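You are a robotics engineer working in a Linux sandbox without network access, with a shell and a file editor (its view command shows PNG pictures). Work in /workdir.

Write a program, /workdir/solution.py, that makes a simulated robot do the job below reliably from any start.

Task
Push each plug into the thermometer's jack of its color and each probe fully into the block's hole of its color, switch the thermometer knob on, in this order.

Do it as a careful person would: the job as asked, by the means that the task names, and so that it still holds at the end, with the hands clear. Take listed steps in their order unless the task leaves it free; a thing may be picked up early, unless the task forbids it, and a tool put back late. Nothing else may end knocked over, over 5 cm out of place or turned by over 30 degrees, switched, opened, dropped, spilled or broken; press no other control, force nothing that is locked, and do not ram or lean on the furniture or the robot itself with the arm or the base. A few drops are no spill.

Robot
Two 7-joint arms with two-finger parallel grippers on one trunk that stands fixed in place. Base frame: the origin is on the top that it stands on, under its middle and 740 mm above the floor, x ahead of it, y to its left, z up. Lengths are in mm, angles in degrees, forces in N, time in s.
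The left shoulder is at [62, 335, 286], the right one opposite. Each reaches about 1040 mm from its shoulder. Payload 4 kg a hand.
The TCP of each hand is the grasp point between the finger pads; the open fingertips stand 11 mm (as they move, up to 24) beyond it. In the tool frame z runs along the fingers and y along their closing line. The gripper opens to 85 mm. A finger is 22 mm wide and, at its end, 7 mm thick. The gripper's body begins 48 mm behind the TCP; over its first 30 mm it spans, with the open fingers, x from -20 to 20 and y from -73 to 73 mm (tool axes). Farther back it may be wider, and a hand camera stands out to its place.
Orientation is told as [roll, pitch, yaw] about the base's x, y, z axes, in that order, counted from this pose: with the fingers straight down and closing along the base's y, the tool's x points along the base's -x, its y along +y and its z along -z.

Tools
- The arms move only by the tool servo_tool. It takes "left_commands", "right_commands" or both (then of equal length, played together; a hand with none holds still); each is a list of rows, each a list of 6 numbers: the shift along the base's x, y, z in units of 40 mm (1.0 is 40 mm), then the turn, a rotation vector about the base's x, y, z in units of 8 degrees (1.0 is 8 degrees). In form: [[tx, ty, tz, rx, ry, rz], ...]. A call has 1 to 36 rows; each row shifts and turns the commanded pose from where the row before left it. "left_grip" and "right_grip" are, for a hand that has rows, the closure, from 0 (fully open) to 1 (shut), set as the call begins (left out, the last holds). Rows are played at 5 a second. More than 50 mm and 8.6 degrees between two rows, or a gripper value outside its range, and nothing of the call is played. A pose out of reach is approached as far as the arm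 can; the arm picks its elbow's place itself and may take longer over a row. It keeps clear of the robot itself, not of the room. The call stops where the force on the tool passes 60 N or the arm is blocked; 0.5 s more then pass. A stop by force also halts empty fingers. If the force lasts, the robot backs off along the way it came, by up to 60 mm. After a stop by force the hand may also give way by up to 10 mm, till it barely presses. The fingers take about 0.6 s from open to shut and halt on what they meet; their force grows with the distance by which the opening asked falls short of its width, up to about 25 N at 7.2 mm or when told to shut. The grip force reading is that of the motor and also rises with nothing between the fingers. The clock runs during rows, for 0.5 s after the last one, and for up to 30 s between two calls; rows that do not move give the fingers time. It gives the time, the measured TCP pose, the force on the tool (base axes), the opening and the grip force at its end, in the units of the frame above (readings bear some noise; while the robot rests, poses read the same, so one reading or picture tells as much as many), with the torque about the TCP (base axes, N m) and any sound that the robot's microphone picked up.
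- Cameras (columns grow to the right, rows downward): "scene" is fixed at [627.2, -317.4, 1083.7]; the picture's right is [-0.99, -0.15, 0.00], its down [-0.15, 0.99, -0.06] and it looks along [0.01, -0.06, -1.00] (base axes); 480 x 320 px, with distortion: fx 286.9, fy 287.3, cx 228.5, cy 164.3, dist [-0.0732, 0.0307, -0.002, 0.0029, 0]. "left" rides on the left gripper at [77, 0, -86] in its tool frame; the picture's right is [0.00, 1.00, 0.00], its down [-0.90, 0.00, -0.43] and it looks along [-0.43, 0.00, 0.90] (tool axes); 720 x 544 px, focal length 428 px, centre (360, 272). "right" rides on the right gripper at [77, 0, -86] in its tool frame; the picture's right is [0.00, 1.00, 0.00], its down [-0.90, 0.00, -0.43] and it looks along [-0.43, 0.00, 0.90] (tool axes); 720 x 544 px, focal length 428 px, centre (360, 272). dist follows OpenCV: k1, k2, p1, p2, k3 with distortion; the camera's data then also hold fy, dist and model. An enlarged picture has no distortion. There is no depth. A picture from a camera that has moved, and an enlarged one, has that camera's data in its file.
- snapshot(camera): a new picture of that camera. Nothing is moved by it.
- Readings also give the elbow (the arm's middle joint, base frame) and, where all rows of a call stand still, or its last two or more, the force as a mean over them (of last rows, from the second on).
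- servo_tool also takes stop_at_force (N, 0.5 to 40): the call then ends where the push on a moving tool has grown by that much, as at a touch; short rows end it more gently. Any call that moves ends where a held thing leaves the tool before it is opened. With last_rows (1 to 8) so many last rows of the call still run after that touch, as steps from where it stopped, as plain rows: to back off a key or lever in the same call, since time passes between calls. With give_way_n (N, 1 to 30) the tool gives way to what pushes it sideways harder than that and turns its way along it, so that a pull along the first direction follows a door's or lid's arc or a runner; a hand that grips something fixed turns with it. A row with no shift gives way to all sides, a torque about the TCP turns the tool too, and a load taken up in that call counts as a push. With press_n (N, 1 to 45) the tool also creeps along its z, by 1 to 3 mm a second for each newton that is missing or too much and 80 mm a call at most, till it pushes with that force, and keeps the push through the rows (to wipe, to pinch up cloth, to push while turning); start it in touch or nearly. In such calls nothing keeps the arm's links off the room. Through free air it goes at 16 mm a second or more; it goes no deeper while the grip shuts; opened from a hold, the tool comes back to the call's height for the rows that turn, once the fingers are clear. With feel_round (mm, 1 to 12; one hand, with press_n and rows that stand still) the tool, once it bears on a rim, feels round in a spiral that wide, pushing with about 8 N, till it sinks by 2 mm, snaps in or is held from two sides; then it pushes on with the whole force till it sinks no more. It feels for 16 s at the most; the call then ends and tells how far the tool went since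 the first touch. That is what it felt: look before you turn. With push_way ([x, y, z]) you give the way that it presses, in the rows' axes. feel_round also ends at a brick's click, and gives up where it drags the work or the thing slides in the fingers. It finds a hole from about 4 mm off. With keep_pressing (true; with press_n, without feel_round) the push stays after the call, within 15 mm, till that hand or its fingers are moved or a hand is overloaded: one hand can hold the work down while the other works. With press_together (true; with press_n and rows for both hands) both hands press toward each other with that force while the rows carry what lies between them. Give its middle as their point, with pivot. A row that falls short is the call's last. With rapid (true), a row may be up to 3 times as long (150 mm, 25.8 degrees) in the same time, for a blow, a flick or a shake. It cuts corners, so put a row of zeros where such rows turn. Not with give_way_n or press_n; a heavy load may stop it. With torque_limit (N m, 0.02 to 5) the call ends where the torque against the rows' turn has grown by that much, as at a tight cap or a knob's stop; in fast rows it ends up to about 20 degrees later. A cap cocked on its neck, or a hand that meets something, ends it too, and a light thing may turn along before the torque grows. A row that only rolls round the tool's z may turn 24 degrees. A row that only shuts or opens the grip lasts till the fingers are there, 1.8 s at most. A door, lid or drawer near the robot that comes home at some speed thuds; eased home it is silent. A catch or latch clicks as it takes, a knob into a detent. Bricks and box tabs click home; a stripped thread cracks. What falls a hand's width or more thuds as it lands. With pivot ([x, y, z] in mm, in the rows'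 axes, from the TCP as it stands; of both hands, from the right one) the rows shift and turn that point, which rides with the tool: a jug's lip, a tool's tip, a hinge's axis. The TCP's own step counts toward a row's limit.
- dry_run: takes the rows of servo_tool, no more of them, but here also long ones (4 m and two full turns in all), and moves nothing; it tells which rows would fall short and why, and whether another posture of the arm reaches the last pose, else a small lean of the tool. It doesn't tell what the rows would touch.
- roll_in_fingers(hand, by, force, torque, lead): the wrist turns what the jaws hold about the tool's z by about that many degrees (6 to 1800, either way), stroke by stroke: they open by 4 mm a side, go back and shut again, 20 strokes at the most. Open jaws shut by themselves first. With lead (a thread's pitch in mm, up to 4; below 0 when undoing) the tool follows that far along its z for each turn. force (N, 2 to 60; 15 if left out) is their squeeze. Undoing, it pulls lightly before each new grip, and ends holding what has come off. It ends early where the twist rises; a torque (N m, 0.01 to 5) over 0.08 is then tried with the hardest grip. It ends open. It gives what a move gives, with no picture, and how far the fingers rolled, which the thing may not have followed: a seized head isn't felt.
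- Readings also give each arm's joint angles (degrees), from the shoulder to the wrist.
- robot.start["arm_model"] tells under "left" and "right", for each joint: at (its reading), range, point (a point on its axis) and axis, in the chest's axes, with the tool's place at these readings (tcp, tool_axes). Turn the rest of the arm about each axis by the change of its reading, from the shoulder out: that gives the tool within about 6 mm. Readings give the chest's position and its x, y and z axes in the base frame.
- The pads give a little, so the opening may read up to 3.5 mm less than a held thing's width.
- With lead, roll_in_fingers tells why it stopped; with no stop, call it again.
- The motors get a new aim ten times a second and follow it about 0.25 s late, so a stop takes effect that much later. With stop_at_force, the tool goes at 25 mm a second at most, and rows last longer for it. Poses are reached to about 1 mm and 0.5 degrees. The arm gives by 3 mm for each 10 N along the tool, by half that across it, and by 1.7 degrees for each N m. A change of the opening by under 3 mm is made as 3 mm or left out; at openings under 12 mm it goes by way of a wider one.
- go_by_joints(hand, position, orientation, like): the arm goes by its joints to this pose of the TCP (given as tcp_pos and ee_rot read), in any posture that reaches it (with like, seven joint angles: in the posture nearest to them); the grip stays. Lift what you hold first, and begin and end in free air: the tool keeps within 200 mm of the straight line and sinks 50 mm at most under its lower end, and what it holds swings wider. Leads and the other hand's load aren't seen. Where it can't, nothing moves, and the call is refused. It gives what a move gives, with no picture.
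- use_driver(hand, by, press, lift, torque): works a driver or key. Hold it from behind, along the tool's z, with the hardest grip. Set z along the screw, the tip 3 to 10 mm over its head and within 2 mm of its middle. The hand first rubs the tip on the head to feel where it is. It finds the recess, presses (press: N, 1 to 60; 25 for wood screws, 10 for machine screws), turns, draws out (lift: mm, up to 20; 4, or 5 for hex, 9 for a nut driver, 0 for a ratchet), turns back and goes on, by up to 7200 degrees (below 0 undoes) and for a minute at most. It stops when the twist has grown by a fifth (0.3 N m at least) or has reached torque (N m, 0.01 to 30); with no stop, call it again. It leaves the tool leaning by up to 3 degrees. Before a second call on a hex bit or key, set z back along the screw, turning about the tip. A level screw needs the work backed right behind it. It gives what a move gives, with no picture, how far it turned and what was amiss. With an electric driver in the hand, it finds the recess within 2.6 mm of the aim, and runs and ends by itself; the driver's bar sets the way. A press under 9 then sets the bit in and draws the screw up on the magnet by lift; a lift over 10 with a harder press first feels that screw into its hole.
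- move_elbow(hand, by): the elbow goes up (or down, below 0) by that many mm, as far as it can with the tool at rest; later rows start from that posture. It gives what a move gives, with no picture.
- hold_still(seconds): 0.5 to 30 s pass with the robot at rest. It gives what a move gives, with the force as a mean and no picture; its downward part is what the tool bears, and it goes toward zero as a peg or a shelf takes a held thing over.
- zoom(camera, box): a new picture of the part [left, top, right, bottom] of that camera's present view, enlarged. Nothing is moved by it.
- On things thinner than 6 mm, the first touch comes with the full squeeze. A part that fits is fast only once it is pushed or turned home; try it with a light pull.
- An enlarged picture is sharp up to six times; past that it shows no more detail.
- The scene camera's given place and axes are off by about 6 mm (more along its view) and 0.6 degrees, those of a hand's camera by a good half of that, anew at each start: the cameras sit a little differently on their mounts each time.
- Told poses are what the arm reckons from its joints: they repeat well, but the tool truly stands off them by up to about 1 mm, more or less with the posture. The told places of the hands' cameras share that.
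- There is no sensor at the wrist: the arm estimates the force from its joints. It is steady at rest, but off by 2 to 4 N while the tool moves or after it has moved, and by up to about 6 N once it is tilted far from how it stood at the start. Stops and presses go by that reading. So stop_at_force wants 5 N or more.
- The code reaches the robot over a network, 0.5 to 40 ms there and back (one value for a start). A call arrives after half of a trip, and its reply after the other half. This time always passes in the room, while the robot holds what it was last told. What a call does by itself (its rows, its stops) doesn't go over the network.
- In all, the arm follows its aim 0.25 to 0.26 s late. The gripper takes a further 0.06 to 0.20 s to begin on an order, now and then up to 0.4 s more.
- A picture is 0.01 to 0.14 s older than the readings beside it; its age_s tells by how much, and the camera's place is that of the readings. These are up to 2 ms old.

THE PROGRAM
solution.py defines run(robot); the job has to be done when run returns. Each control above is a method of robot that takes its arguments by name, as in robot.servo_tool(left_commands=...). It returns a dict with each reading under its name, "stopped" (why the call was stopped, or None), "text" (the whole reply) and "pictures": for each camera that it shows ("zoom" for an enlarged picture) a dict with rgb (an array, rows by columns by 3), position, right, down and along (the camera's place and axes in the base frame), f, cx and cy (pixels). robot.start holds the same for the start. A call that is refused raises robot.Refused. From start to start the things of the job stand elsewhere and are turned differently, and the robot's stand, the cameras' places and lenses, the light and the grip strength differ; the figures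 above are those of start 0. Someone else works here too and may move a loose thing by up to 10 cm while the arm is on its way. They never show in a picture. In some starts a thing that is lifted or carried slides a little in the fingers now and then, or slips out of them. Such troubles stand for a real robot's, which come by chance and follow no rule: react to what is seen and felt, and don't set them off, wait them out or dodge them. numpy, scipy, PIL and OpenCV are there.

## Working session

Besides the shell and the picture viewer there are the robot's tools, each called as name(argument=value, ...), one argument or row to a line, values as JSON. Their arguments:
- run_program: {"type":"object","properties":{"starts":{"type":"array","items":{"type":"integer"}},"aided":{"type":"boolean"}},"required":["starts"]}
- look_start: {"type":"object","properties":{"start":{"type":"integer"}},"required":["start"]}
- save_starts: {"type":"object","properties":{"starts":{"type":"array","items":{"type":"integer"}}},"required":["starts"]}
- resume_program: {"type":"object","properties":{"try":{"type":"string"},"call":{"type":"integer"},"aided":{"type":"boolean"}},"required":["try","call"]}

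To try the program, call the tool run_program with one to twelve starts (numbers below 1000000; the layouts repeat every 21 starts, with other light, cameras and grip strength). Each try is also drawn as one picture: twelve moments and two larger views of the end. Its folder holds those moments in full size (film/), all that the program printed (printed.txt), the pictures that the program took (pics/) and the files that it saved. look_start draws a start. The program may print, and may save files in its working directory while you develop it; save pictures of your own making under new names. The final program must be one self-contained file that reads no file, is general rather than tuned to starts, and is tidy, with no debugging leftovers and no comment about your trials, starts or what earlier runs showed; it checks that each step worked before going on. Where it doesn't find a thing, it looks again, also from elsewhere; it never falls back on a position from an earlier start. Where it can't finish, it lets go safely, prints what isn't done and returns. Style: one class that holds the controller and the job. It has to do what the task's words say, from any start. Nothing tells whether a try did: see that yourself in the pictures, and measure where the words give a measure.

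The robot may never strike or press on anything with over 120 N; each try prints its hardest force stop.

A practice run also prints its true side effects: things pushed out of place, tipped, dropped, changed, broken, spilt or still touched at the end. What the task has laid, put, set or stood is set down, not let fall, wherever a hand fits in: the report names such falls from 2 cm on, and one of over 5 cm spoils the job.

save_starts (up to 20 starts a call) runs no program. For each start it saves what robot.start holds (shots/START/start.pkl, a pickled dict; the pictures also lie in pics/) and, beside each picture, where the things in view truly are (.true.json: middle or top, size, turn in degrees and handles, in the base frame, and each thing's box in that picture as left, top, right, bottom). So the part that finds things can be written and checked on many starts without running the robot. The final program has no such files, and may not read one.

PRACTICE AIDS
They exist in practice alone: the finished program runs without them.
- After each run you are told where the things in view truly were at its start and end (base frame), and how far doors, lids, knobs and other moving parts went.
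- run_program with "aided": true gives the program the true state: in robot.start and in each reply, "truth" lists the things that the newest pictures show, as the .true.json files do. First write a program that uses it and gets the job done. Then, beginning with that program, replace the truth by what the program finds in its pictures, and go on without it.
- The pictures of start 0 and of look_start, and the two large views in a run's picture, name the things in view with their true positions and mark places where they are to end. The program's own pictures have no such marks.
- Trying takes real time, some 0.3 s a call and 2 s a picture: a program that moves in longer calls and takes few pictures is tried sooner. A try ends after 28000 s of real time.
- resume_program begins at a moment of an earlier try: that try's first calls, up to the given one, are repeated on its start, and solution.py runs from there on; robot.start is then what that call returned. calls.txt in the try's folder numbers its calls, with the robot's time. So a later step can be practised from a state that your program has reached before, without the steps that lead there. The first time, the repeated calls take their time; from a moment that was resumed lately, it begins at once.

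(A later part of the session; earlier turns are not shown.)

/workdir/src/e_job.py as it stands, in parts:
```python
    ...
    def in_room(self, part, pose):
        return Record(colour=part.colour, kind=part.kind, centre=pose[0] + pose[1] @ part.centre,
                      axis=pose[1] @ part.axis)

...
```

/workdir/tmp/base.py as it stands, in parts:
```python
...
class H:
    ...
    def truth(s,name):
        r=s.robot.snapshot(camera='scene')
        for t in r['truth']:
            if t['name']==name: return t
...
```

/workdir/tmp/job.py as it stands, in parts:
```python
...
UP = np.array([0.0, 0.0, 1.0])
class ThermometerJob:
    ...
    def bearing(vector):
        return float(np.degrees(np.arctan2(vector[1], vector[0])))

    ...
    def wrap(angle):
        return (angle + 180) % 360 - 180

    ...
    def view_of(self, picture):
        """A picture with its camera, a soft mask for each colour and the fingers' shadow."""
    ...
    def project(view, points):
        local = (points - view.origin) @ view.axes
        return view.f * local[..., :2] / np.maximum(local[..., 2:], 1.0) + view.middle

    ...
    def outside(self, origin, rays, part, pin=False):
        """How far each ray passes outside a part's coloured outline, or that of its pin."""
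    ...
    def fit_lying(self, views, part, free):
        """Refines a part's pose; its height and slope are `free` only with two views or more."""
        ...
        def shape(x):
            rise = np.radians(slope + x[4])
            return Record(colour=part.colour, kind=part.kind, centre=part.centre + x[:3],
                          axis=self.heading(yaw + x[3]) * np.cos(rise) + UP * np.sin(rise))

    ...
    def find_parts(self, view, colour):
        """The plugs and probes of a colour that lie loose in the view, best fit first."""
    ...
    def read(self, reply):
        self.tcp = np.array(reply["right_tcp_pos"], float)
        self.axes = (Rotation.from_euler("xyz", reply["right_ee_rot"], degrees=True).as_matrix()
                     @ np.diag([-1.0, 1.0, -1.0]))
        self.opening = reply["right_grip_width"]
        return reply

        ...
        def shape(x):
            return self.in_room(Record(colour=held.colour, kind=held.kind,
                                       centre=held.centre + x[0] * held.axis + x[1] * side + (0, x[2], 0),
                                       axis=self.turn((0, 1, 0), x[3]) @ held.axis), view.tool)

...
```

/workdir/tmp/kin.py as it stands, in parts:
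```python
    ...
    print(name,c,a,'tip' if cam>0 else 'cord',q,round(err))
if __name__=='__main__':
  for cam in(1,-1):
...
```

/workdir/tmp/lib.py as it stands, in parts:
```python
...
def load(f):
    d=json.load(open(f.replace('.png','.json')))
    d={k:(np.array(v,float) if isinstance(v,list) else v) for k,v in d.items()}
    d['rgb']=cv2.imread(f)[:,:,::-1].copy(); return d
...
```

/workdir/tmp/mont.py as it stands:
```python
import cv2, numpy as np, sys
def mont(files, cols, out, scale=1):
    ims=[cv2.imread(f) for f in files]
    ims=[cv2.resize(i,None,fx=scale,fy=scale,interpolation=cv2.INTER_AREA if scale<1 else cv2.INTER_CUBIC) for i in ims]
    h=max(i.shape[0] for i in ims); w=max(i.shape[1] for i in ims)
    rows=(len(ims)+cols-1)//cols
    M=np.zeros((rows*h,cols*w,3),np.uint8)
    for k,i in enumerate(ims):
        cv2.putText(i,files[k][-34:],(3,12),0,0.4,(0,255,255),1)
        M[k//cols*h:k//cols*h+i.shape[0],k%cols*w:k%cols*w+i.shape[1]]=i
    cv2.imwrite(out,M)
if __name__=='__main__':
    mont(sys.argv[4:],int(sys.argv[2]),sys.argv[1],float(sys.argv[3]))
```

View /workdir/runs/008_start4/film.png

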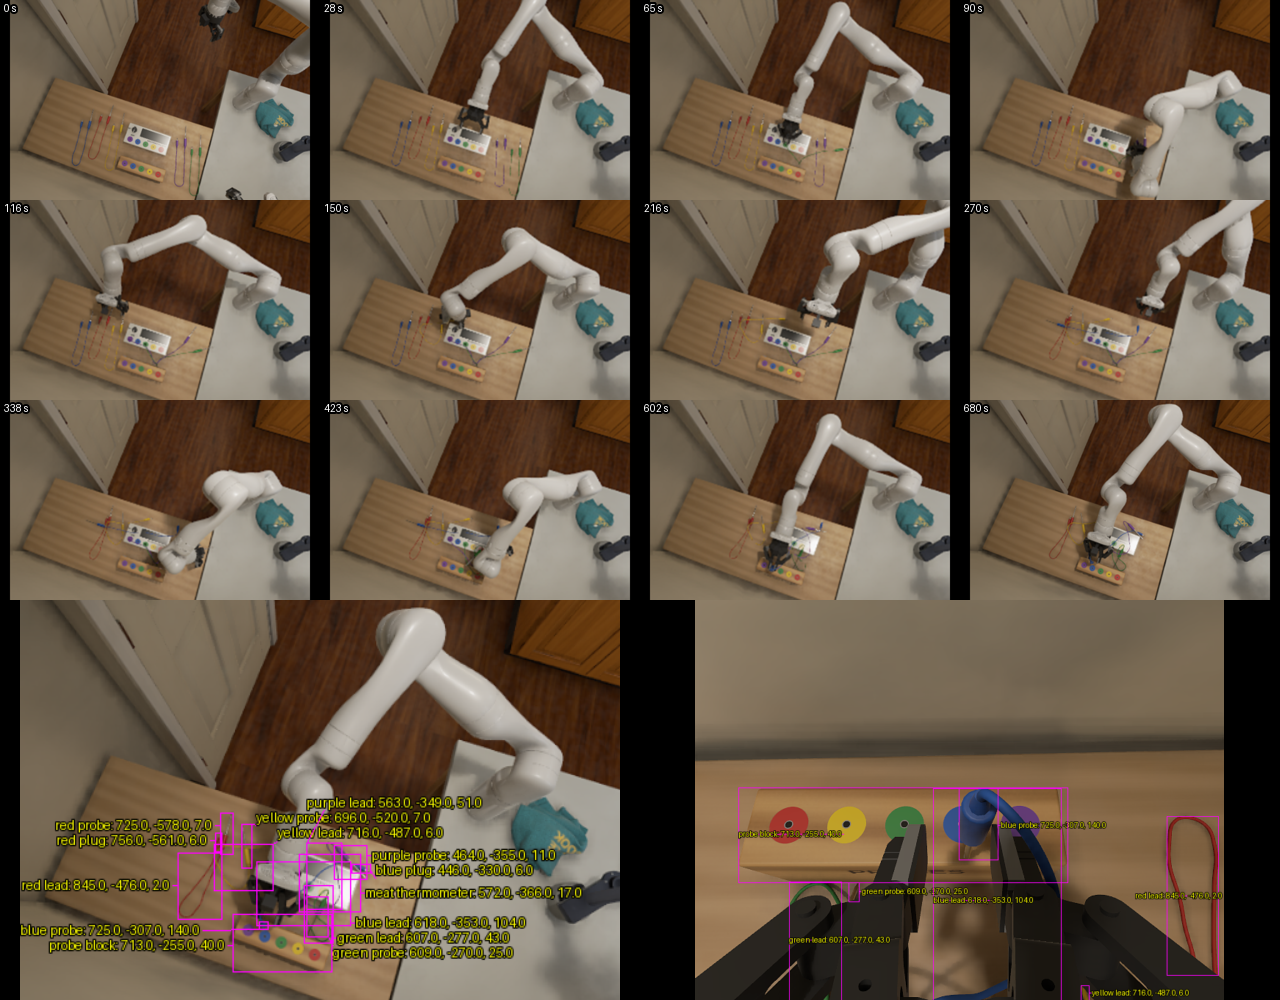

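```bash
cd /workdir; cut -c1-200 runs/008_start0/log.txt | tail -n +121 | grep -v '^    #' | grep -v '^loose\|^> sweep\|^> insp\|^> inst'; echo ======; grep -n 'seat ()' runs/008_start4/log.txt; awk '/install \(\(green,probe/,/install \(\(yellow,probe/' runs/008_start4/log.txt | cut -c1-210 | grep -v 'sweep\|loose' | awk '/> pick/,/Z/' | grep -v 'grip=0' | head -70
```

```text
< inspect (<yellow plug c=[767.5  67.1   6. ] hd=32 sl=0 m=0.06>,<view 84>)
  truth [763.7  65.1   6. ] hd 32.0 tilt 90 mine [765.8  66.1   6. ]
< choose_grip <grip 28 0 6 cost 4>
> pick (<yellow plug c=[767.5  67.1   6. ] hd=32 sl=0 m=0.06>,<view 84>,<grip 28 0 6 cost 4>)
> seat ()
< measure_held <yellow plug c=[664.7 185.6  85.4] hd=88 sl=87 m=0.20>
  truth [662.6 183.1  81. ] hd 83.0 tilt 3 mine [664.7 185.5  83.4]
< inspect (<red plug c=[986.4 139.4   6. ] hd=87 sl=0 m=0.05>,<view 113>)
  truth [984.3 137.2   6. ] hd 86.0 tilt 90 mine [986.4 137.4   6. ]
< choose_grip None
< choose_grip <grip -20 -15 0 cost 12>
> pick (<red plug c=[986.4 139.4   6. ] hd=87 sl=0 m=0.05>,<view 113>,<grip -20 -15 0 cost 12>)
> lay_down (<grip -20 -15 0 cost -1>)
< inspect (<red plug c=[768.4  69.7   6. ] hd=28 sl=0 m=0.05>,<view 128>)
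  truth [764.4  68.6   6. ] hd 28.0 tilt 90 mine [766.7  68.7   6. ]
< choose_grip <grip 28 0 3 cost 6>
> pick (<red plug c=[768.4  69.7   6. ] hd=28 sl=0 m=0.05>,<view 128>,<grip 28 0 3 cost 6>)
> seat ()
!! seat no clear way for the hand
======
39:> seat ()
76:> seat ()
313:> seat ()
366:> seat ()
490:> seat ()
543:> seat ()
> pick (<green probe c=[434.  138.4   7. ] hd=31 sl=-0 m=0.06>,<view 193>,<grip 33 0 7 cost 0>)
    #195 t=338 servo command=19 [444.3 145.   81.7] q [ -4  50 -21  89   1  73 -28] F [ 1.6  0.1 -0.3] w 45.1 
    #196 snapshot right
    #198 t=341 servo command=4 [445.  145.3  41.2] q [ -3  54 -20  89   2  69 -28] F [0.6 0.  0.2] w 25.1 
    #199 t=344 servo command=7 stop_at=6 [445.2 145.9  25.9] q [ -3  56 -19  89   2  68 -28] F [1.  0.3 2.2] w 25.1 stopped in row 7 (right hand): the force on the tool changed by as much as was asked; the 
    #200 t=344 servo command=1 [445.3 145.7  27.1] q [ -3  56 -19  89   2  68 -28] F [ 1.6 -0.1  1.2] w 25.1 
    #201 t=346 servo command=4 grip=1.0 [445.3 145.7  27. ] q [ -3  56 -19  89   2  68 -28] F [ 1.7 -0.   1.2] w 13.5 
    #202 t=347 servo command=4 [445.7 145.3  71.4] q [ -3  51 -20  88   1  73 -28] F [0.1 0.1 0.1] w 13.5 
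> seat ()
    #203 t=348 servo command=3 grip=1.0 [445.7 145.3  71. ] q [ -3  51 -20  88   1  73 -28] F [0.  0.3 0.1] w 13.5 
    #204 t=352 servo command=17 [686.4 269.5 209.8] q [-57  61 -69 101  12  15  56] F [ 0.7  1.2 -1.3] w 13.2 
    #205 snapshot right
< measure_held <green probe c=[685.  287.3 195.3] hd=90 sl=72 m=0.23>
  truth [685.2 289.2 166. ] hd -27.0 tilt 2 mine [685.1 277.8 166.9]
    #206 t=354 servo command=6 [686.  293.  182.7] q [-61  86 -78 104  21   4  68] F [ 0.4  0.3 -0.7] w 13.2 
    #207 t=355 servo command=2 [687.  293.2 183.4] q [-61  86 -78 103  21   4  68] F [ 0.9  0.8 -0.4] w 13.2 
    #208 snapshot right
    #209 t=357 servo command=6 stop_at=6 [686.9 292.5 173. ] q [-61  87 -78 103  22   4  69] F [-0.1  0.6  1.7] w 13.2 
    #210 t=376 servo command=3 press_n=20 feel_ro=4 push_wa=[0, 0, -1] [680.2 293.9  96.3] q [-61 100 -77 100  29   7  76] F [0.5 0.2 6.1] w 13.2 stopped in row 3 (right hand): it sank and bears again, or is he
    #211 snapshot right
    #212 t=379 servo command=15 press_n=20 push_wa=[0, 0, -1] [680.  293.7  95.5] q [-62 101 -78 100  29   7  77] F [-0.9 -0.  18.1] w 13.2 
    #213 snapshot right
    #215 t=382 servo command=3 [680.  255.8  99.6] q [-67 101 -77 102  29  10  77] F [-2.6  2.5 12.7] w 27.5 
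    #216 snapshot right
    #218 t=388 servo command=14 [618.2  91.4 338.9] q [-72  27 -78  93  12  64  41] F [ 0.1  0.8 -0.2] w 84.8 
> unwind ()
    #219 t=389 servo command=1 [618.2  91.4 338.9] q [-72  27 -78  93  12  64  41] F [ 0.3  1.5 -0.9] w 84.8 
    #220 t=390 go_by hand=right positio=[501.8, -372.5, 338.9] orienta=[0.7000000000000074, 22.799999999999994, -134.29999999999998] like=[-69.74203960382404, 18.640762464743695, -67.46584133537498, 94.21833336
    #221 t=392 servo command=4 [616.1  91.7 346.3] q [-67  20 -64  92   0  64  52] F [2.  0.7 0.5] w 84.8 
    #222 snapshot right
    #223 t=395 servo command=10 [868.7  67.4 301.7] q [-54  39 -45  70  10  54  34] F [ 0.6 -0.2  0.3] w 84.8 
    #224 snapshot right
    #225 t=398 servo command=9 [705.7 181.6 277.2] q [-36  38 -47  72  18  68  38] F [0.5 0.1 0. ] w 84.8 
    #226 snapshot right
    #227 t=401 servo command=9 [583.4 109.7 254.1] q [-61  42 -69  93  10  67  80] F [ 0.8 -0.1 -1. ] w 84.8 
    #228 snapshot right
    #229 t=405 servo command=15 [979.9 117.  260.6] q [-40  48 -30  57  10  46  21] F [ 0.3 -0.5  0.1] w 84.8 
    #230 snapshot right
    #231 t=408 servo command=12 [705.3 -80.8 229.3] q [-97  48 -71 100   6  54  80] F [ 1.4  1.3 -0.8] w 84.8 
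    #232 snapshot right
> install ((purple,probe))
> inspect ((purple,probe))
    #233 t=412 servo command=11 [538.7  35.4 145.1] q [-70  37 -64 121  16  38  70] F [1.2 0.5 0. ] w 84.8 
    #234 snapshot right
< inspect (<purple probe c=[507.8 100.1   7. ] hd=62 sl=0 m=0.06>,<view 234>)
  truth [494.3  72.8   7. ] hd 63.0 tilt 90 mine [493.8  73.6   7. ]
< choose_grip <grip 33 0 7 cost 0>
> pick (<purple probe c=[507.8 100.1   7. ] hd=62 sl=0 m=0.06>,<view 234>,<grip 33 0 7 cost 0>)
    #236 t=418 servo command=19 [514.3 111.3  81.8] q [ -7  55 -32  82  24  84 -14] F [-0.1 -0.9  0.7] w 44.8 
    #237 snapshot right
    #239 t=421 servo command=4 [513.4 111.6  41.4] q [ -7  58 -31  84  26  79 -15] F [-0.3 -1.3  0.7] w 24.8 
    #240 t=423 servo command=7 stop_at=6 [513.6 111.7  26.3] q [ -7  60 -31  84  26  78 -15] F [-0.6 -1.3  1.5] w 24.8 stopped in row 7 (right hand): the force on the tool changed by as much as was asked; the 
    #241 t=424 servo command=1 [513.3 111.4  26.9] q [ -7  60 -31  84  26  78 -15] F [-0.7 -1.4  1.3] w 24.8 
    #242 t=426 servo command=4 grip=1.0 [513.3 111.4  26.9] q [ -7  60 -31  84  26  78 -15] F [-0.7 -1.4  1.2] w 13.5 
    #243 t=427 servo command=4 [513.1 111.8  71.7] q [ -7  55 -32  83  24  82 -14] F [ 0.8 -0.4 -0.5] w 13.5 
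> seat ()
    #244 t=428 servo command=3 grip=1.0 [513.  111.7  71.4] q [ -7  55 -32  83  24  82 -14] F [ 1.  -0.3 -0.7] w 13.5 
    #245 t=432 servo command=18 [767.5 274.9 208.7] q [-56  69 -74  85  27  28  48] F [ 0.5  1.1 -0.1] w 13.5 
    #246 snapshot right
< measure_held <purple probe c=[767.3 292.3 192.7] hd=89 sl=74 m=0.17>
  truth [767.2 294.9 165. ] hd 50.0 tilt 1 mine [767.1 284.2 163.9]
    #247 t=434 servo command=6 [769.3 298.5 185.7] q [-58  86 -81  88  30  17  59] F [0.4 2.1 0.2] w 13.5 
    #248 t=435 servo command=2 [768.9 299.5 185.6] q [-58  86 -81  88  30  17  59] F [ 1.1  1.8 -1.1] w 13.5 
    #249 t=436 servo command=2 [768.1 299.2 185.6] q [-58  86 -81  89  30  16  59] F [ 0.1  1.1 -1.2] w 13.5 
    #250 t=437 servo command=2 [768.3 298.1 185.3] q [-58  86 -81  89  30  16  59] F [ 0.8  1.2 -1.5] w 13.5 
    #251 snapshot right
    #252 t=439 servo command=6 stop_at=6 [768.6 298.  174.6] q [-58  88 -81  88  31  16  60] F [0.4 1.  2.3] w 13.5 
    #253 t=460 servo command=3 press_n=20 feel_ro=4 push_wa=[0, 0, -1] [762.3 301.   97.3] q [-59 109 -89  83  34  23  78] F [0.3 0.4 6.2] w 13.2 
    #254 snapshot right
    #255 t=464 servo command=15 press_n=20 push_wa=[0, 0, -1] [762.3 299.   94.6] q [-59 111 -90  82  35  24  80] F [-2.4 -2.9 17.7] w 13.2 
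```

```bash
cd /workdir; P=runs/008_start4/pics; python3 tmp/mont.py tmp/a.png 3 0.8 $P/205_right.png $P/208_right.png $P/246_right.png $P/030_right.png runs/008_start0/pics/030_right.png $P/216_right.png; ls $P | head -30 | tr '\n' ' '
```

```text
000_left.json 000_left.png 000_right.json 000_right.png 000_scene.json 000_scene.png 004_right.json 004_right.png 006_right.json 006_right.png 009_right.json 009_right.png 012_right.json 012_right.png 015_right.json 015_right.png 018_right.json 018_right.png 021_right.json 021_right.png 023_right.json 023_right.png 027_right.json 027_right.png 038_right.json 038_right.png 041_right.json 041_right.png 045_right.json 045_right.png [ WARN:0@0.007] global loadsave.cpp:275 findDecoder imread_('runs/008_start4/pics/205_right.png'): can't open/read file: check file path/integrity
[ WARN:0@0.018] global loadsave.cpp:275 findDecoder imread_('runs/008_start4/pics/246_right.png'): can't open/read file: check file path/integrity
[ WARN:0@0.019] global loadsave.cpp:275 findDecoder imread_('runs/008_start4/pics/030_right.png'): can't open/read file: check file path/integrity
[ WARN:0@0.019] global loadsave.cpp:275 findDecoder imread_('runs/008_start0/pics/030_right.png'): can't open/read file: check file path/integrity
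[ WARN:0@0.019] global loadsave.cpp:275 findDecoder imread_('runs/008_start4/pics/216_right.png'): can't open/read file: check file path/integrity
Traceback (most recent call last):
  File "/workdir/tmp/mont.py", line 13, in <module>
    mont(sys.argv[4:],int(sys.argv[2]),sys.argv[1],float(sys.argv[3]))
    ~~~~^^^^^^^^^^^^^^^^^^^^^^^^^^^^^^^^^^^^^^^^^^^^^^^^^^^^^^^^^^^^^^
  File "/workdir/tmp/mont.py", line 4, in mont
    ims=[cv2.resize(i,None,fx=scale,fy=scale,interpolation=cv2.INTER_AREA if scale<1 else cv2.INTER_CUBIC) for i in ims]
         ~~~~~~~~~~^^^^^^^^^^^^^^^^^^^^^^^^^^^^^^^^^^^^^^^^^^^^^^^^^^^^^^^^^^^^^^^^^^^^^^^^^^^^^^^^^^^^^^^
cv2.error: OpenCV(4.12.0) /io/opencv/modules/imgproc/src/resize.cpp:4208: error: (-215:Assertion failed) !ssize.empty() in function 'resize'
```

View /workdir/tmp/a.png

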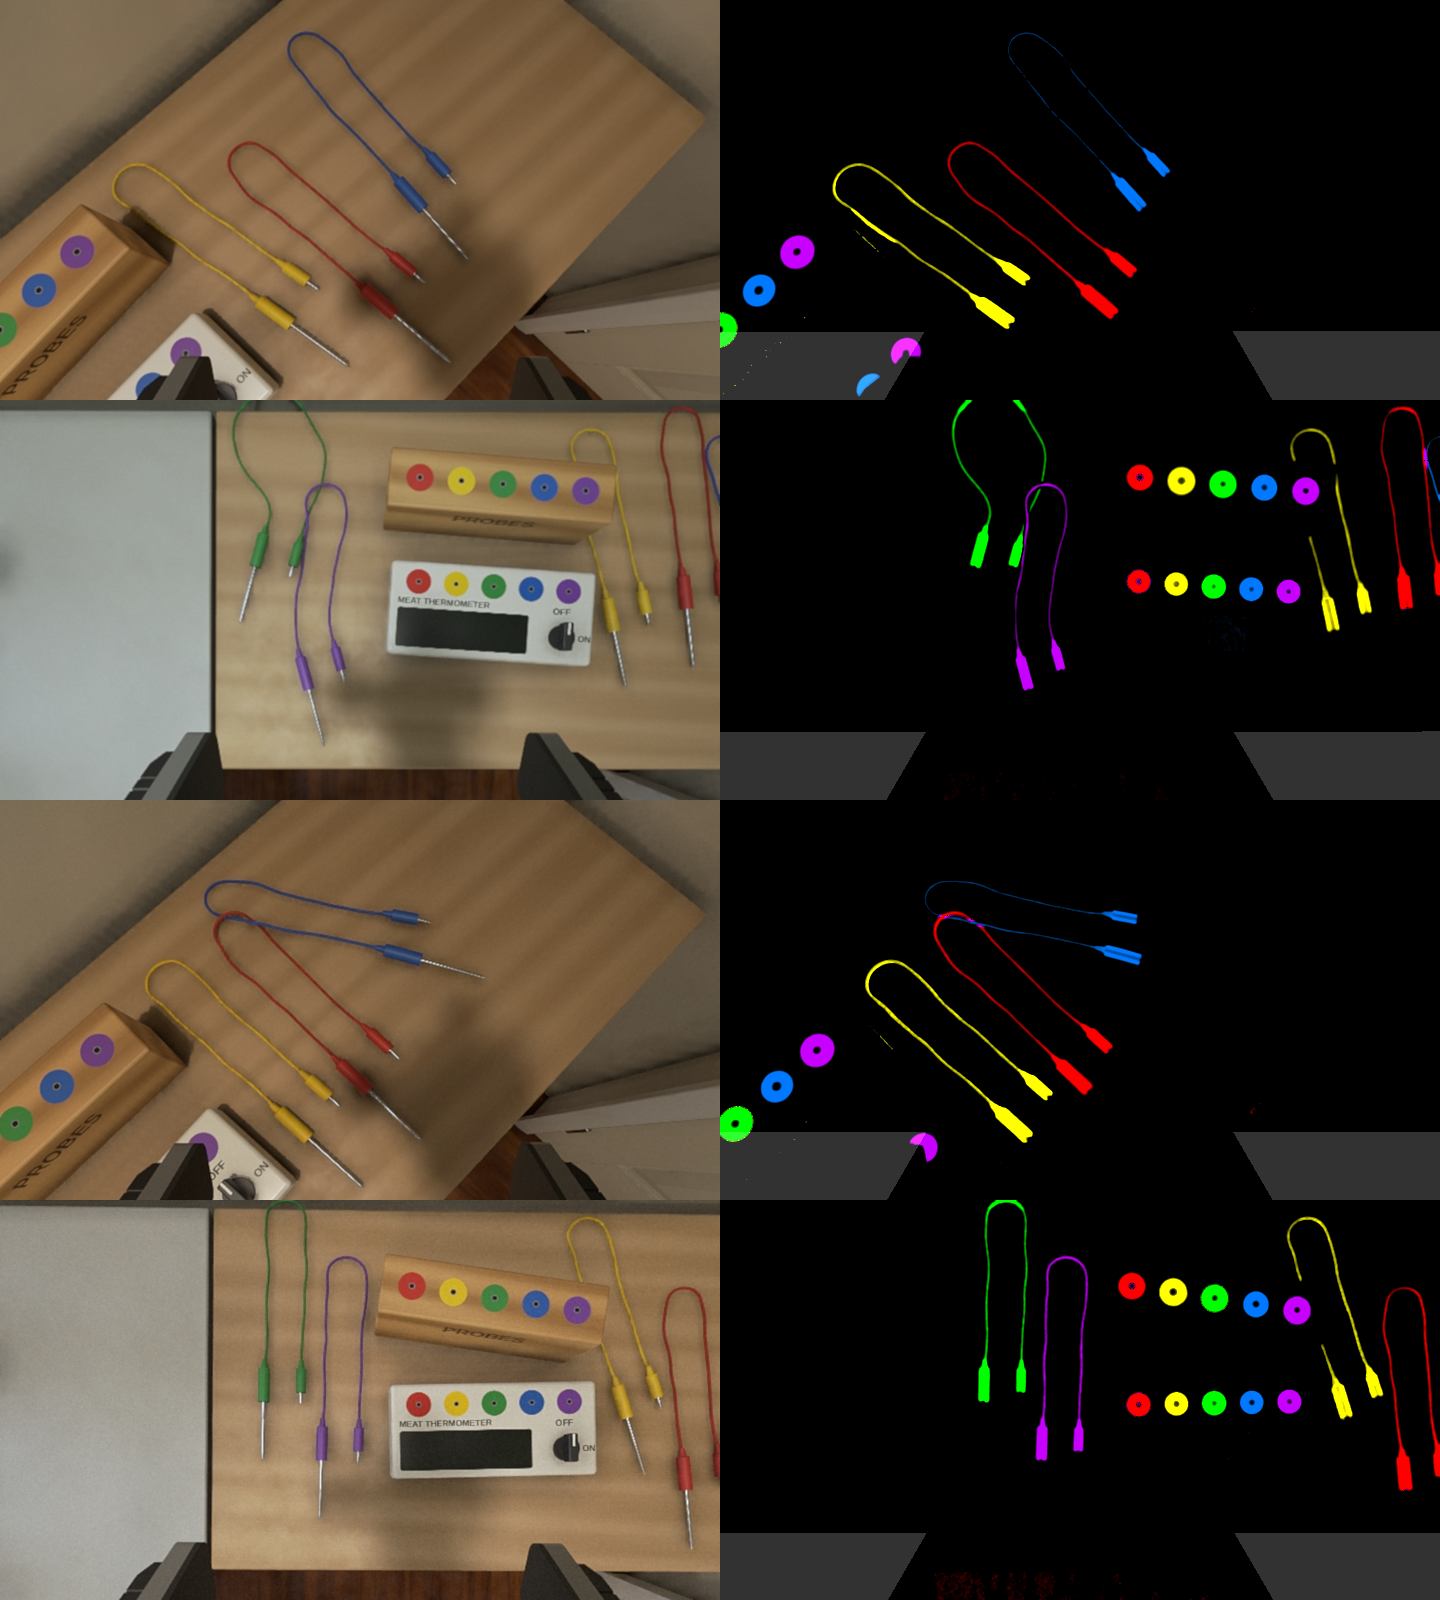

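```bash
cd /workdir; head -8 runs/008_start4/calls.txt | cut -c1-150; wc -l runs/008_start4/calls.txt; grep -c '^    #' runs/008_start4/log.txt; ls runs/008_start4/pics/*right.png | wc -l; ls runs/008_start4/state* | wc -l; du -sh runs/008_start4; df -h /workdir | tail -1
cat > tmp/pv.py <<'E'
# pv.py run scale cols n1 n2 ... [crop=x0,y0,x1,y1]: montage of my pictures by my call number
import sys,glob,cv2,numpy as np,os
def pic(run,n):
    st=sorted(glob.glob(f'runs/{run}/state_*.pkl'),key=lambda s:int(s.split('_')[-1][:-4]))
    ps=sorted([p for p in glob.glob(f'runs/{run}/pics/*_right.png') if not os.path.basename(p).startswith('000_')],key=lambda s:int(os.path.basename(s).split('_')[0]))
    k=[int(s.split('_')[-1][:-4]) for s in st].index(int(n)); return ps[k-len(st)]
if __name__=='__main__':
    a=sys.argv[1:]; crop=[x for x in a if x.startswith('crop=')]; a=[x for x in a if x not in crop]
    run,scale,cols=a[0],float(a[1]),int(a[2]); ims=[]
    if os.path.exists('tmp/a.png'): os.remove('tmp/a.png')
    for n in a[3:]:
        if ':' in n: run,n=n.split(':')
        im=cv2.imread(pic(run,n))
        if crop: x0,y0,x1,y1=map(int,crop[0][5:].split(',')); im=im[y0:y1,x0:x1]
        im=cv2.resize((255*(im/255.)**0.8).astype(np.uint8),None,fx=scale,fy=scale,interpolation=cv2.INTER_AREA if scale<1 else cv2.INTER_CUBIC)
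        cv2.putText(im,f'{run[4:]}:{n}',(3,12),0,0.45,(0,255,255),1); ims.append(im)
    while len(ims)%cols: ims.append(ims[0]*0)
    cv2.imwrite('tmp/a.png',np.vstack([np.hstack(ims[i:i+cols]) for i in range(0,len(ims),cols)]))
E
python3 tmp/pv.py 008_start4 1.6 5 205 208 246 30 008_start0:30 crop=260,220,460,544
```

```text
1 2.8 s go_by_joints
2 9.4 s servo_tool
3 9.4 s snapshot
4 12.3 s servo_tool
5 12.4 s snapshot
6 15.1 s servo_tool
7 15.1 s snapshot
8 21.3 s servo_tool
374 runs/008_start4/calls.txt
374
120
119
74M	runs/008_start4
/dev/vda        252G  1.9G   80G   3% /
```

View /workdir/tmp/a.png

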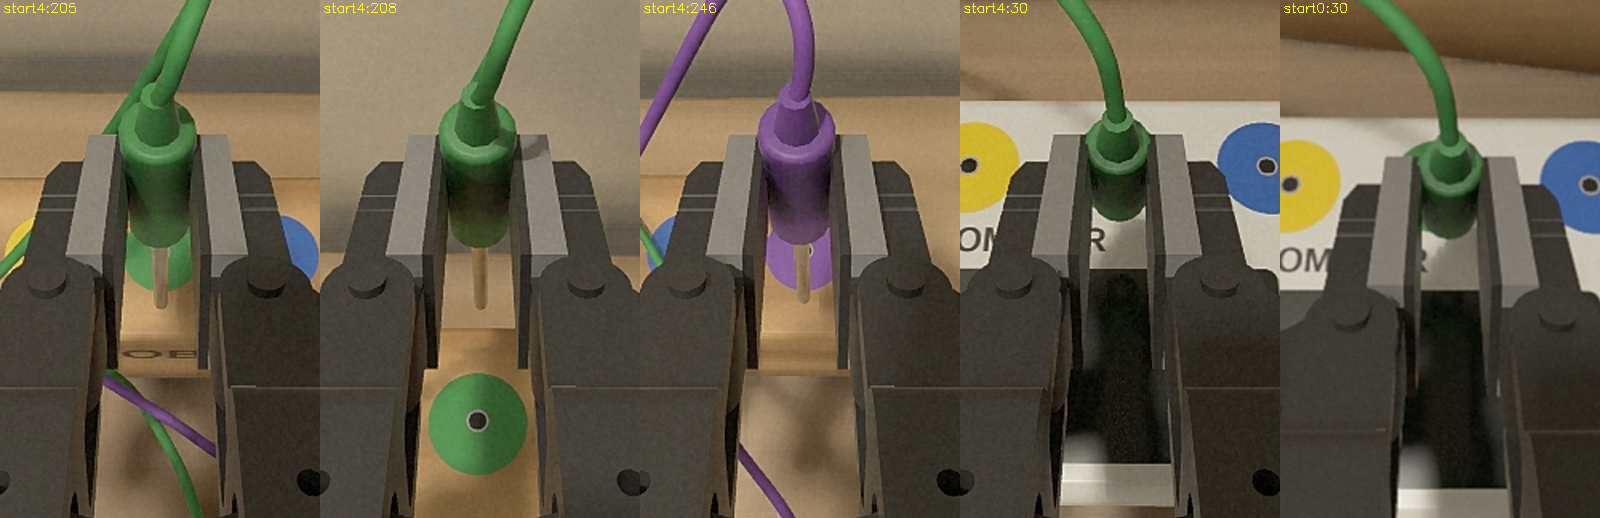

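```bash
cd /workdir; cat > tmp/rp.py <<'E'
import sys,pickle,json,glob,re; sys.path.insert(0,'/workdir/tmp')
from job import *
from pv import pic
np.set_printoptions(precision=1,suppress=True,linewidth=200)
U=np.array([1,-1,0])/2**.5;V=np.array([1,1,0])/2**.5
def uv(p): p=np.asarray(p,float); return np.array([p@U,p@V,p[2]])
def xy(u,v,z): return U*u+V*v+UP*z
class _R: start=pickle.load(open('/workdir/shots/0/start.pkl','rb'))
def at(run,n,j=None):
    j=j or ThermometerJob(_R)
    s=pickle.load(open(f'runs/{run}/state_{int(n):03d}.pkl','rb')); vars(j).update(s)
    f=pic(run,n); d=json.load(open(f[:-4]+'.json')); d={k:(np.array(v,float) if isinstance(v,list) else v) for k,v in d.items()}
    d['rgb']=cv2.imread(f)[:,:,::-1].copy(); v=j.view_of(d); v.raw=d['rgb']
    return j,v
def fmt(x): return '<%s %s %s hd=%.0f sl=%.1f m=%.2f>'%(x.colour,x.kind,uv(x.centre),ThermometerJob.wrap(ThermometerJob.bearing(x.axis)+45),np.degrees(np.arcsin(np.clip(x.axis[2],-1,1))),getattr(x,'misfit',0))
def tru(j,colour,kind):
    t=j.truth.get(colour+' '+kind); return t and 'truth %s hd=%.0f tilt=%s'%(uv(t['centre']),t['yaw']+135,t.get('tilt'))
def mid(p): return uv(p.centre-p.axis*(2 if p.kind=='plug' else 30))
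BGR=dict(red=(0,0,255),yellow=(0,255,255),green=(0,255,0),blue=(255,120,0),purple=(255,0,200))
def show(j,v,parts=(),box=None,scale=1,mask=False):
    im=(255*(v.raw[:,:,::-1]/255.)**0.8).astype(np.uint8)
    if mask: im=np.clip(sum(v.masks[k][...,None]*np.array(BGR[k]) for k in BGR)+(1-v.open[...,None])*60,0,255).astype(np.uint8)
    x0,y0,x1,y1=box or (0,0,720,544)
    im=cv2.resize(im[y0:y1,x0:x1],None,fx=scale,fy=scale,interpolation=cv2.INTER_CUBIC)
    rays=(v.rays[y0:y1,x0:x1]@v.axes.T).reshape(-1,3)
    for p in parts:
        for pin in(False,True):
            d=cv2.resize(j.outside(v.origin,rays,p,pin).reshape(y1-y0,x1-x0),im.shape[1::-1])
            cv2.drawContours(im,cv2.findContours((d<0).astype(np.uint8),cv2.RETR_LIST,cv2.CHAIN_APPROX_NONE)[0],-1,(255,255,0) if pin else (255,255,255),1)
    return im
def out(ims,cols=None):
    cols=cols or len(ims); ims=list(ims)
    while len(ims)%cols: ims.append(ims[0]*0)
    cv2.imwrite('tmp/a.png',np.vstack([np.hstack(ims[i:i+cols]) for i in range(0,len(ims),cols)]))
def picks(run):
    L=open(f'runs/{run}/log.txt').read().split('\n')
    for i,l in enumerate(L):
        m=re.match(r'> pick \(<(\w+) (\w+).*<view (\d+)>,<grip (\S+) (\S+) (\S+)',l)
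        if m:
            n=[re.match(r' +#(\d+) snap',k) for k in L[i+1:i+8]]; n=[k for k in n if k]
            if n: yield m[1],m[2],int(m[3]),int(n[0][1]),tuple(map(int,m.groups()[3:]))
E
cat > tmp/t1.py <<'E'
from rp import *
for run in sys.argv[1:]:
  for col,kind,a,b,g in picks(run):
    j,va=at(run,a); p=[p for p in j.find_parts(va,col) if p.kind==kind][0]
    j,vb=at(run,b); f=j.fit_lying([va,vb],p,True); h=j.fit_lying([vb],p,False)
    print(run[4:],b,g,fmt(f),'mid',mid(f),'| top',mid(p),'hover',mid(h),tru(j,col,kind))
E
python3 tmp/t1.py 008_start0 008_start4
```

```text
start0 21 (33, 0, 6) <green plug [462.1 117.3   4.7] hd=92 sl=-3.6 m=0.13> mid [462.2 115.3   4.8] | top [462.1 115.1   6. ] hover [462.2 115.9   6. ] truth [460.3 112.4   6. ] hd=91 tilt=90
start0 51 (33, 0, 6) <purple plug [552.2 150.2   4.8] hd=86 sl=-2.1 m=0.11> mid [552.1 148.3   4.8] | top [552.1 148.2   6. ] hover [552.1 149.    6. ] truth [549.4 146.4   6. ] hd=86 tilt=90
start0 61 (33, 0, 6) <purple plug [552.1 150.4   4.5] hd=86 sl=-4.4 m=0.15> mid [552.  148.4   4.6] | top [551.8 148.2   6. ] hover [552.2 148.9   6. ] truth [549.4 146.4   6. ] hd=86 tilt=90
start0 71 (-20, 0, 0) <yellow plug [905.1 159.5   4.8] hd=87 sl=2.7 m=0.06> mid [905.  157.5   4.7] | top [904.9 157.6   6. ] hover [905.1 157.8   6. ] truth [903.  156.3   6. ] hd=87 tilt=90
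start0 87 (28, 0, 6) <yellow plug [767.8  67.1   5.3] hd=31 sl=2.7 m=0.15> mid [766.1  66.    5.2] | top [765.8  66.1   6. ] hover [767.3  66.3   6. ] truth [763.7  65.1   6. ] hd=32 tilt=90
start0 116 (-20, -15, 0) <red plug [986.7 139.1   4. ] hd=87 sl=1.0 m=0.05> mid [986.6 137.1   4. ] | top [986.4 137.4   6. ] hover [986.8 137.3   6. ] truth [984.3 137.2   6. ] hd=86 tilt=90
start0 131 (28, 0, 3) <red plug [768.5  69.4   6.4] hd=28 sl=1.3 m=0.11> mid [766.8  68.5   6.3] | top [766.7  68.7   6. ] hover [766.5  68.1   6. ] truth [764.4  68.6   6. ] hd=28 tilt=90
start4 21 (33, 0, 6) <green plug [464.3 154.3   5.2] hd=103 sl=-3.4 m=0.12> mid [464.8 152.4   5.3] | top [465.1 152.3   6. ] hover [464.5 152.3   6. ] truth [465.3 151.3   6. ] hd=103 tilt=90
start4 48 (33, 0, 6) <purple plug [550.6 134.7   5.7] hd=104 sl=0.1 m=0.14> mid [551.1 132.8   5.7] | top [551.5 132.8   6. ] hover [550.7 132.8   6. ] truth [552.3 132.2   6. ] hd=104 tilt=90
start4 74 (-20, 0, 0) <yellow plug [897.6 167.9   7. ] hd=99 sl=2.8 m=0.07> mid [897.9 165.9   6.9] | top [898.  166.1   6. ] hover [897.8 165.8   6. ] truth [898.  165.5   6. ] hd=99 tilt=90
start4 89 (0, 0, 0) <yellow plug [766.   72.5   4.9] hd=25 sl=-4.2 m=0.09> mid [764.2  71.7   5.1] | top [764.1  71.5   6. ] hover [764.4  71.9   6. ] truth [763.7  70.7   6. ] hd=24 tilt=90
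start4 105 (23, 0, 3) <yellow plug [764.5  70.9   4.5] hd=15 sl=-4.3 m=0.10> mid [762.6  70.4   4.7] | top [762.8  70.    6. ] hover [763.2  70.6   6. ] truth [763.  70.   6.] hd=15 tilt=90
start4 115 (23, 0, 3) <yellow plug [764.8  71.1   4.5] hd=15 sl=-5.9 m=0.12> mid [762.9  70.6   4.7] | top [763.1  70.2   6. ] hover [763.1  70.9   6. ] truth [763.  70.   6.] hd=15 tilt=90
start4 125 (35, 50, 0) <red plug [981.3 142.6   5.6] hd=92 sl=-3.7 m=0.13> mid [981.4 140.6   5.7] | top [981.4 140.7   6. ] hover [981.1 140.    6. ] truth [981.5 140.    6. ] hd=93 tilt=90
start4 135 (35, 50, 0) <red plug [981.2 142.6   5.5] hd=92 sl=-4.4 m=0.14> mid [981.2 140.6   5.7] | top [981.3 140.7   6. ] hover [980.9 139.6   6. ] truth [981.5 140.    6. ] hd=93 tilt=90
start4 145 (-45, -40, 6) <blue plug [1069.1  203.     4.7] hd=98 sl=-2.5 m=0.06> mid [1069.4  201.     4.8] | top [1069.3  200.8    6. ] hover [1069.3  200.9    6. ] truth [1069.1  200.8    6. ] hd=98 tilt=90
start4 160 (33, 0, 6) <blue plug [568.8  58.8   7.4] hd=98 sl=7.7 m=0.25> mid [569.   56.8   7.1] | top [569.4  57.    6. ] hover [568.6  54.9   6. ] truth [569.9  56.6   8. ] hd=94 tilt=79
start4 178 (33, 0, 6) <blue plug [568.7  58.9   7.2] hd=98 sl=7.8 m=0.26> mid [569.   56.9   7. ] | top [569.3  57.2   6. ] hover [568.5  55.2   6. ] truth [569.9  56.6   8. ] hd=94 tilt=79
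start4 196 (33, 0, 7) <green probe [433.6 138.6   6. ] hd=31 sl=-0.1 m=0.11> mid [408. 123.   6.] | top [408.4 122.8   7. ] hover [408.1 123.3   6.9] truth [408.  122.3   7. ] hd=212 tilt=90
start4 237 (33, 0, 7) <purple probe [507.5  99.9   5.8] hd=62 sl=0.8 m=0.10> mid [493.4  73.4   5.4] | top [493.8  73.6   7. ] hover [493.5  74.1   6.9] truth [494.3  72.8   7. ] hd=63 tilt=90
start4 272 (33, 0, -7) <yellow probe [844.  149.6   8.3] hd=119 sl=-5.6 m=0.23> mid [858.6 123.6  11.2] | top [859.2 123.6   7. ] hover [858.4 122.    7. ] truth [859.1 123.7   7. ] hd=120 tilt=90
start4 282 (33, 0, -7) <yellow probe [844.  149.9   8.5] hd=120 sl=-4.5 m=0.24> mid [858.8 123.9  10.9] | top [859.2 124.    7. ] hover [858.2 122.3   7. ] truth [859.1 123.7   7. ] hd=120 tilt=90
start4 292 (-20, -50, -9) <red probe [917.  133.9   5.7] hd=94 sl=3.1 m=0.29> mid [919.3 104.1   4.1] | top [919.2 104.3   7. ] hover [919.5 104.1   7. ] truth [919.2 103.2   7. ] hd=95 tilt=90
start4 302 (-20, -50, -9) <red probe [916.8 133.9   4.5] hd=94 sl=3.0 m=0.28> mid [919.2 104.    2.9] | top [919.  104.1   7. ] hover [919.6 104.2   7. ] truth [919.2 103.2   7. ] hd=95 tilt=90
start4 312 (33, 0, 0) <blue probe [946.2 173.7  11.4] hd=-176 sl=9.4 m=0.17> mid [975.7 175.6   6.5] | top [976.7 176.    7. ] hover [977.6 175.1   7. ] truth [975.8 175.4   7. ] hd=191 tilt=85
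start4 351 (33, 0, 0) <blue probe [503.9  99.2  10.2] hd=62 sl=4.0 m=0.18> mid [489.7  72.8   8.1] | top [489.8  73.    7. ] hover [487.5  69.4   7. ] truth [490.   72.8   8. ] hd=241 tilt=84
```

```bash
cd /workdir; cat > tmp/t2.py <<'E'
from rp import *
ims=[];ms=[]
for run,want in (('008_start4',(272,292,160,21,312)),):
  for col,kind,a,b,g in picks(run):
    if b not in want: continue
    j,va=at(run,a); p=[p for p in j.find_parts(va,col) if p.kind==kind][0]
    j,vb=at(run,b); f=j.fit_lying([va,vb],p,True)
    x,y=j.project(vb,f.centre).astype(int); box=(x-80,y-90,x+80,y+90)
    ims.append(show(j,vb,[],box,2)); ms.append(show(j,vb,[f],box,2,True))
k=[]
for run,n in(('008_start4',205),('008_start4',208),('008_start4',246),('008_start4',30),('008_start0',30)):
    j,v=at(run,n); k.append(show(j,v,[j.in_room(j.held,v.tool)],(280,250,440,430),2,True))
out(ims+ms+k,5)
E
python3 tmp/t2.py
```

```text
(no output)
```

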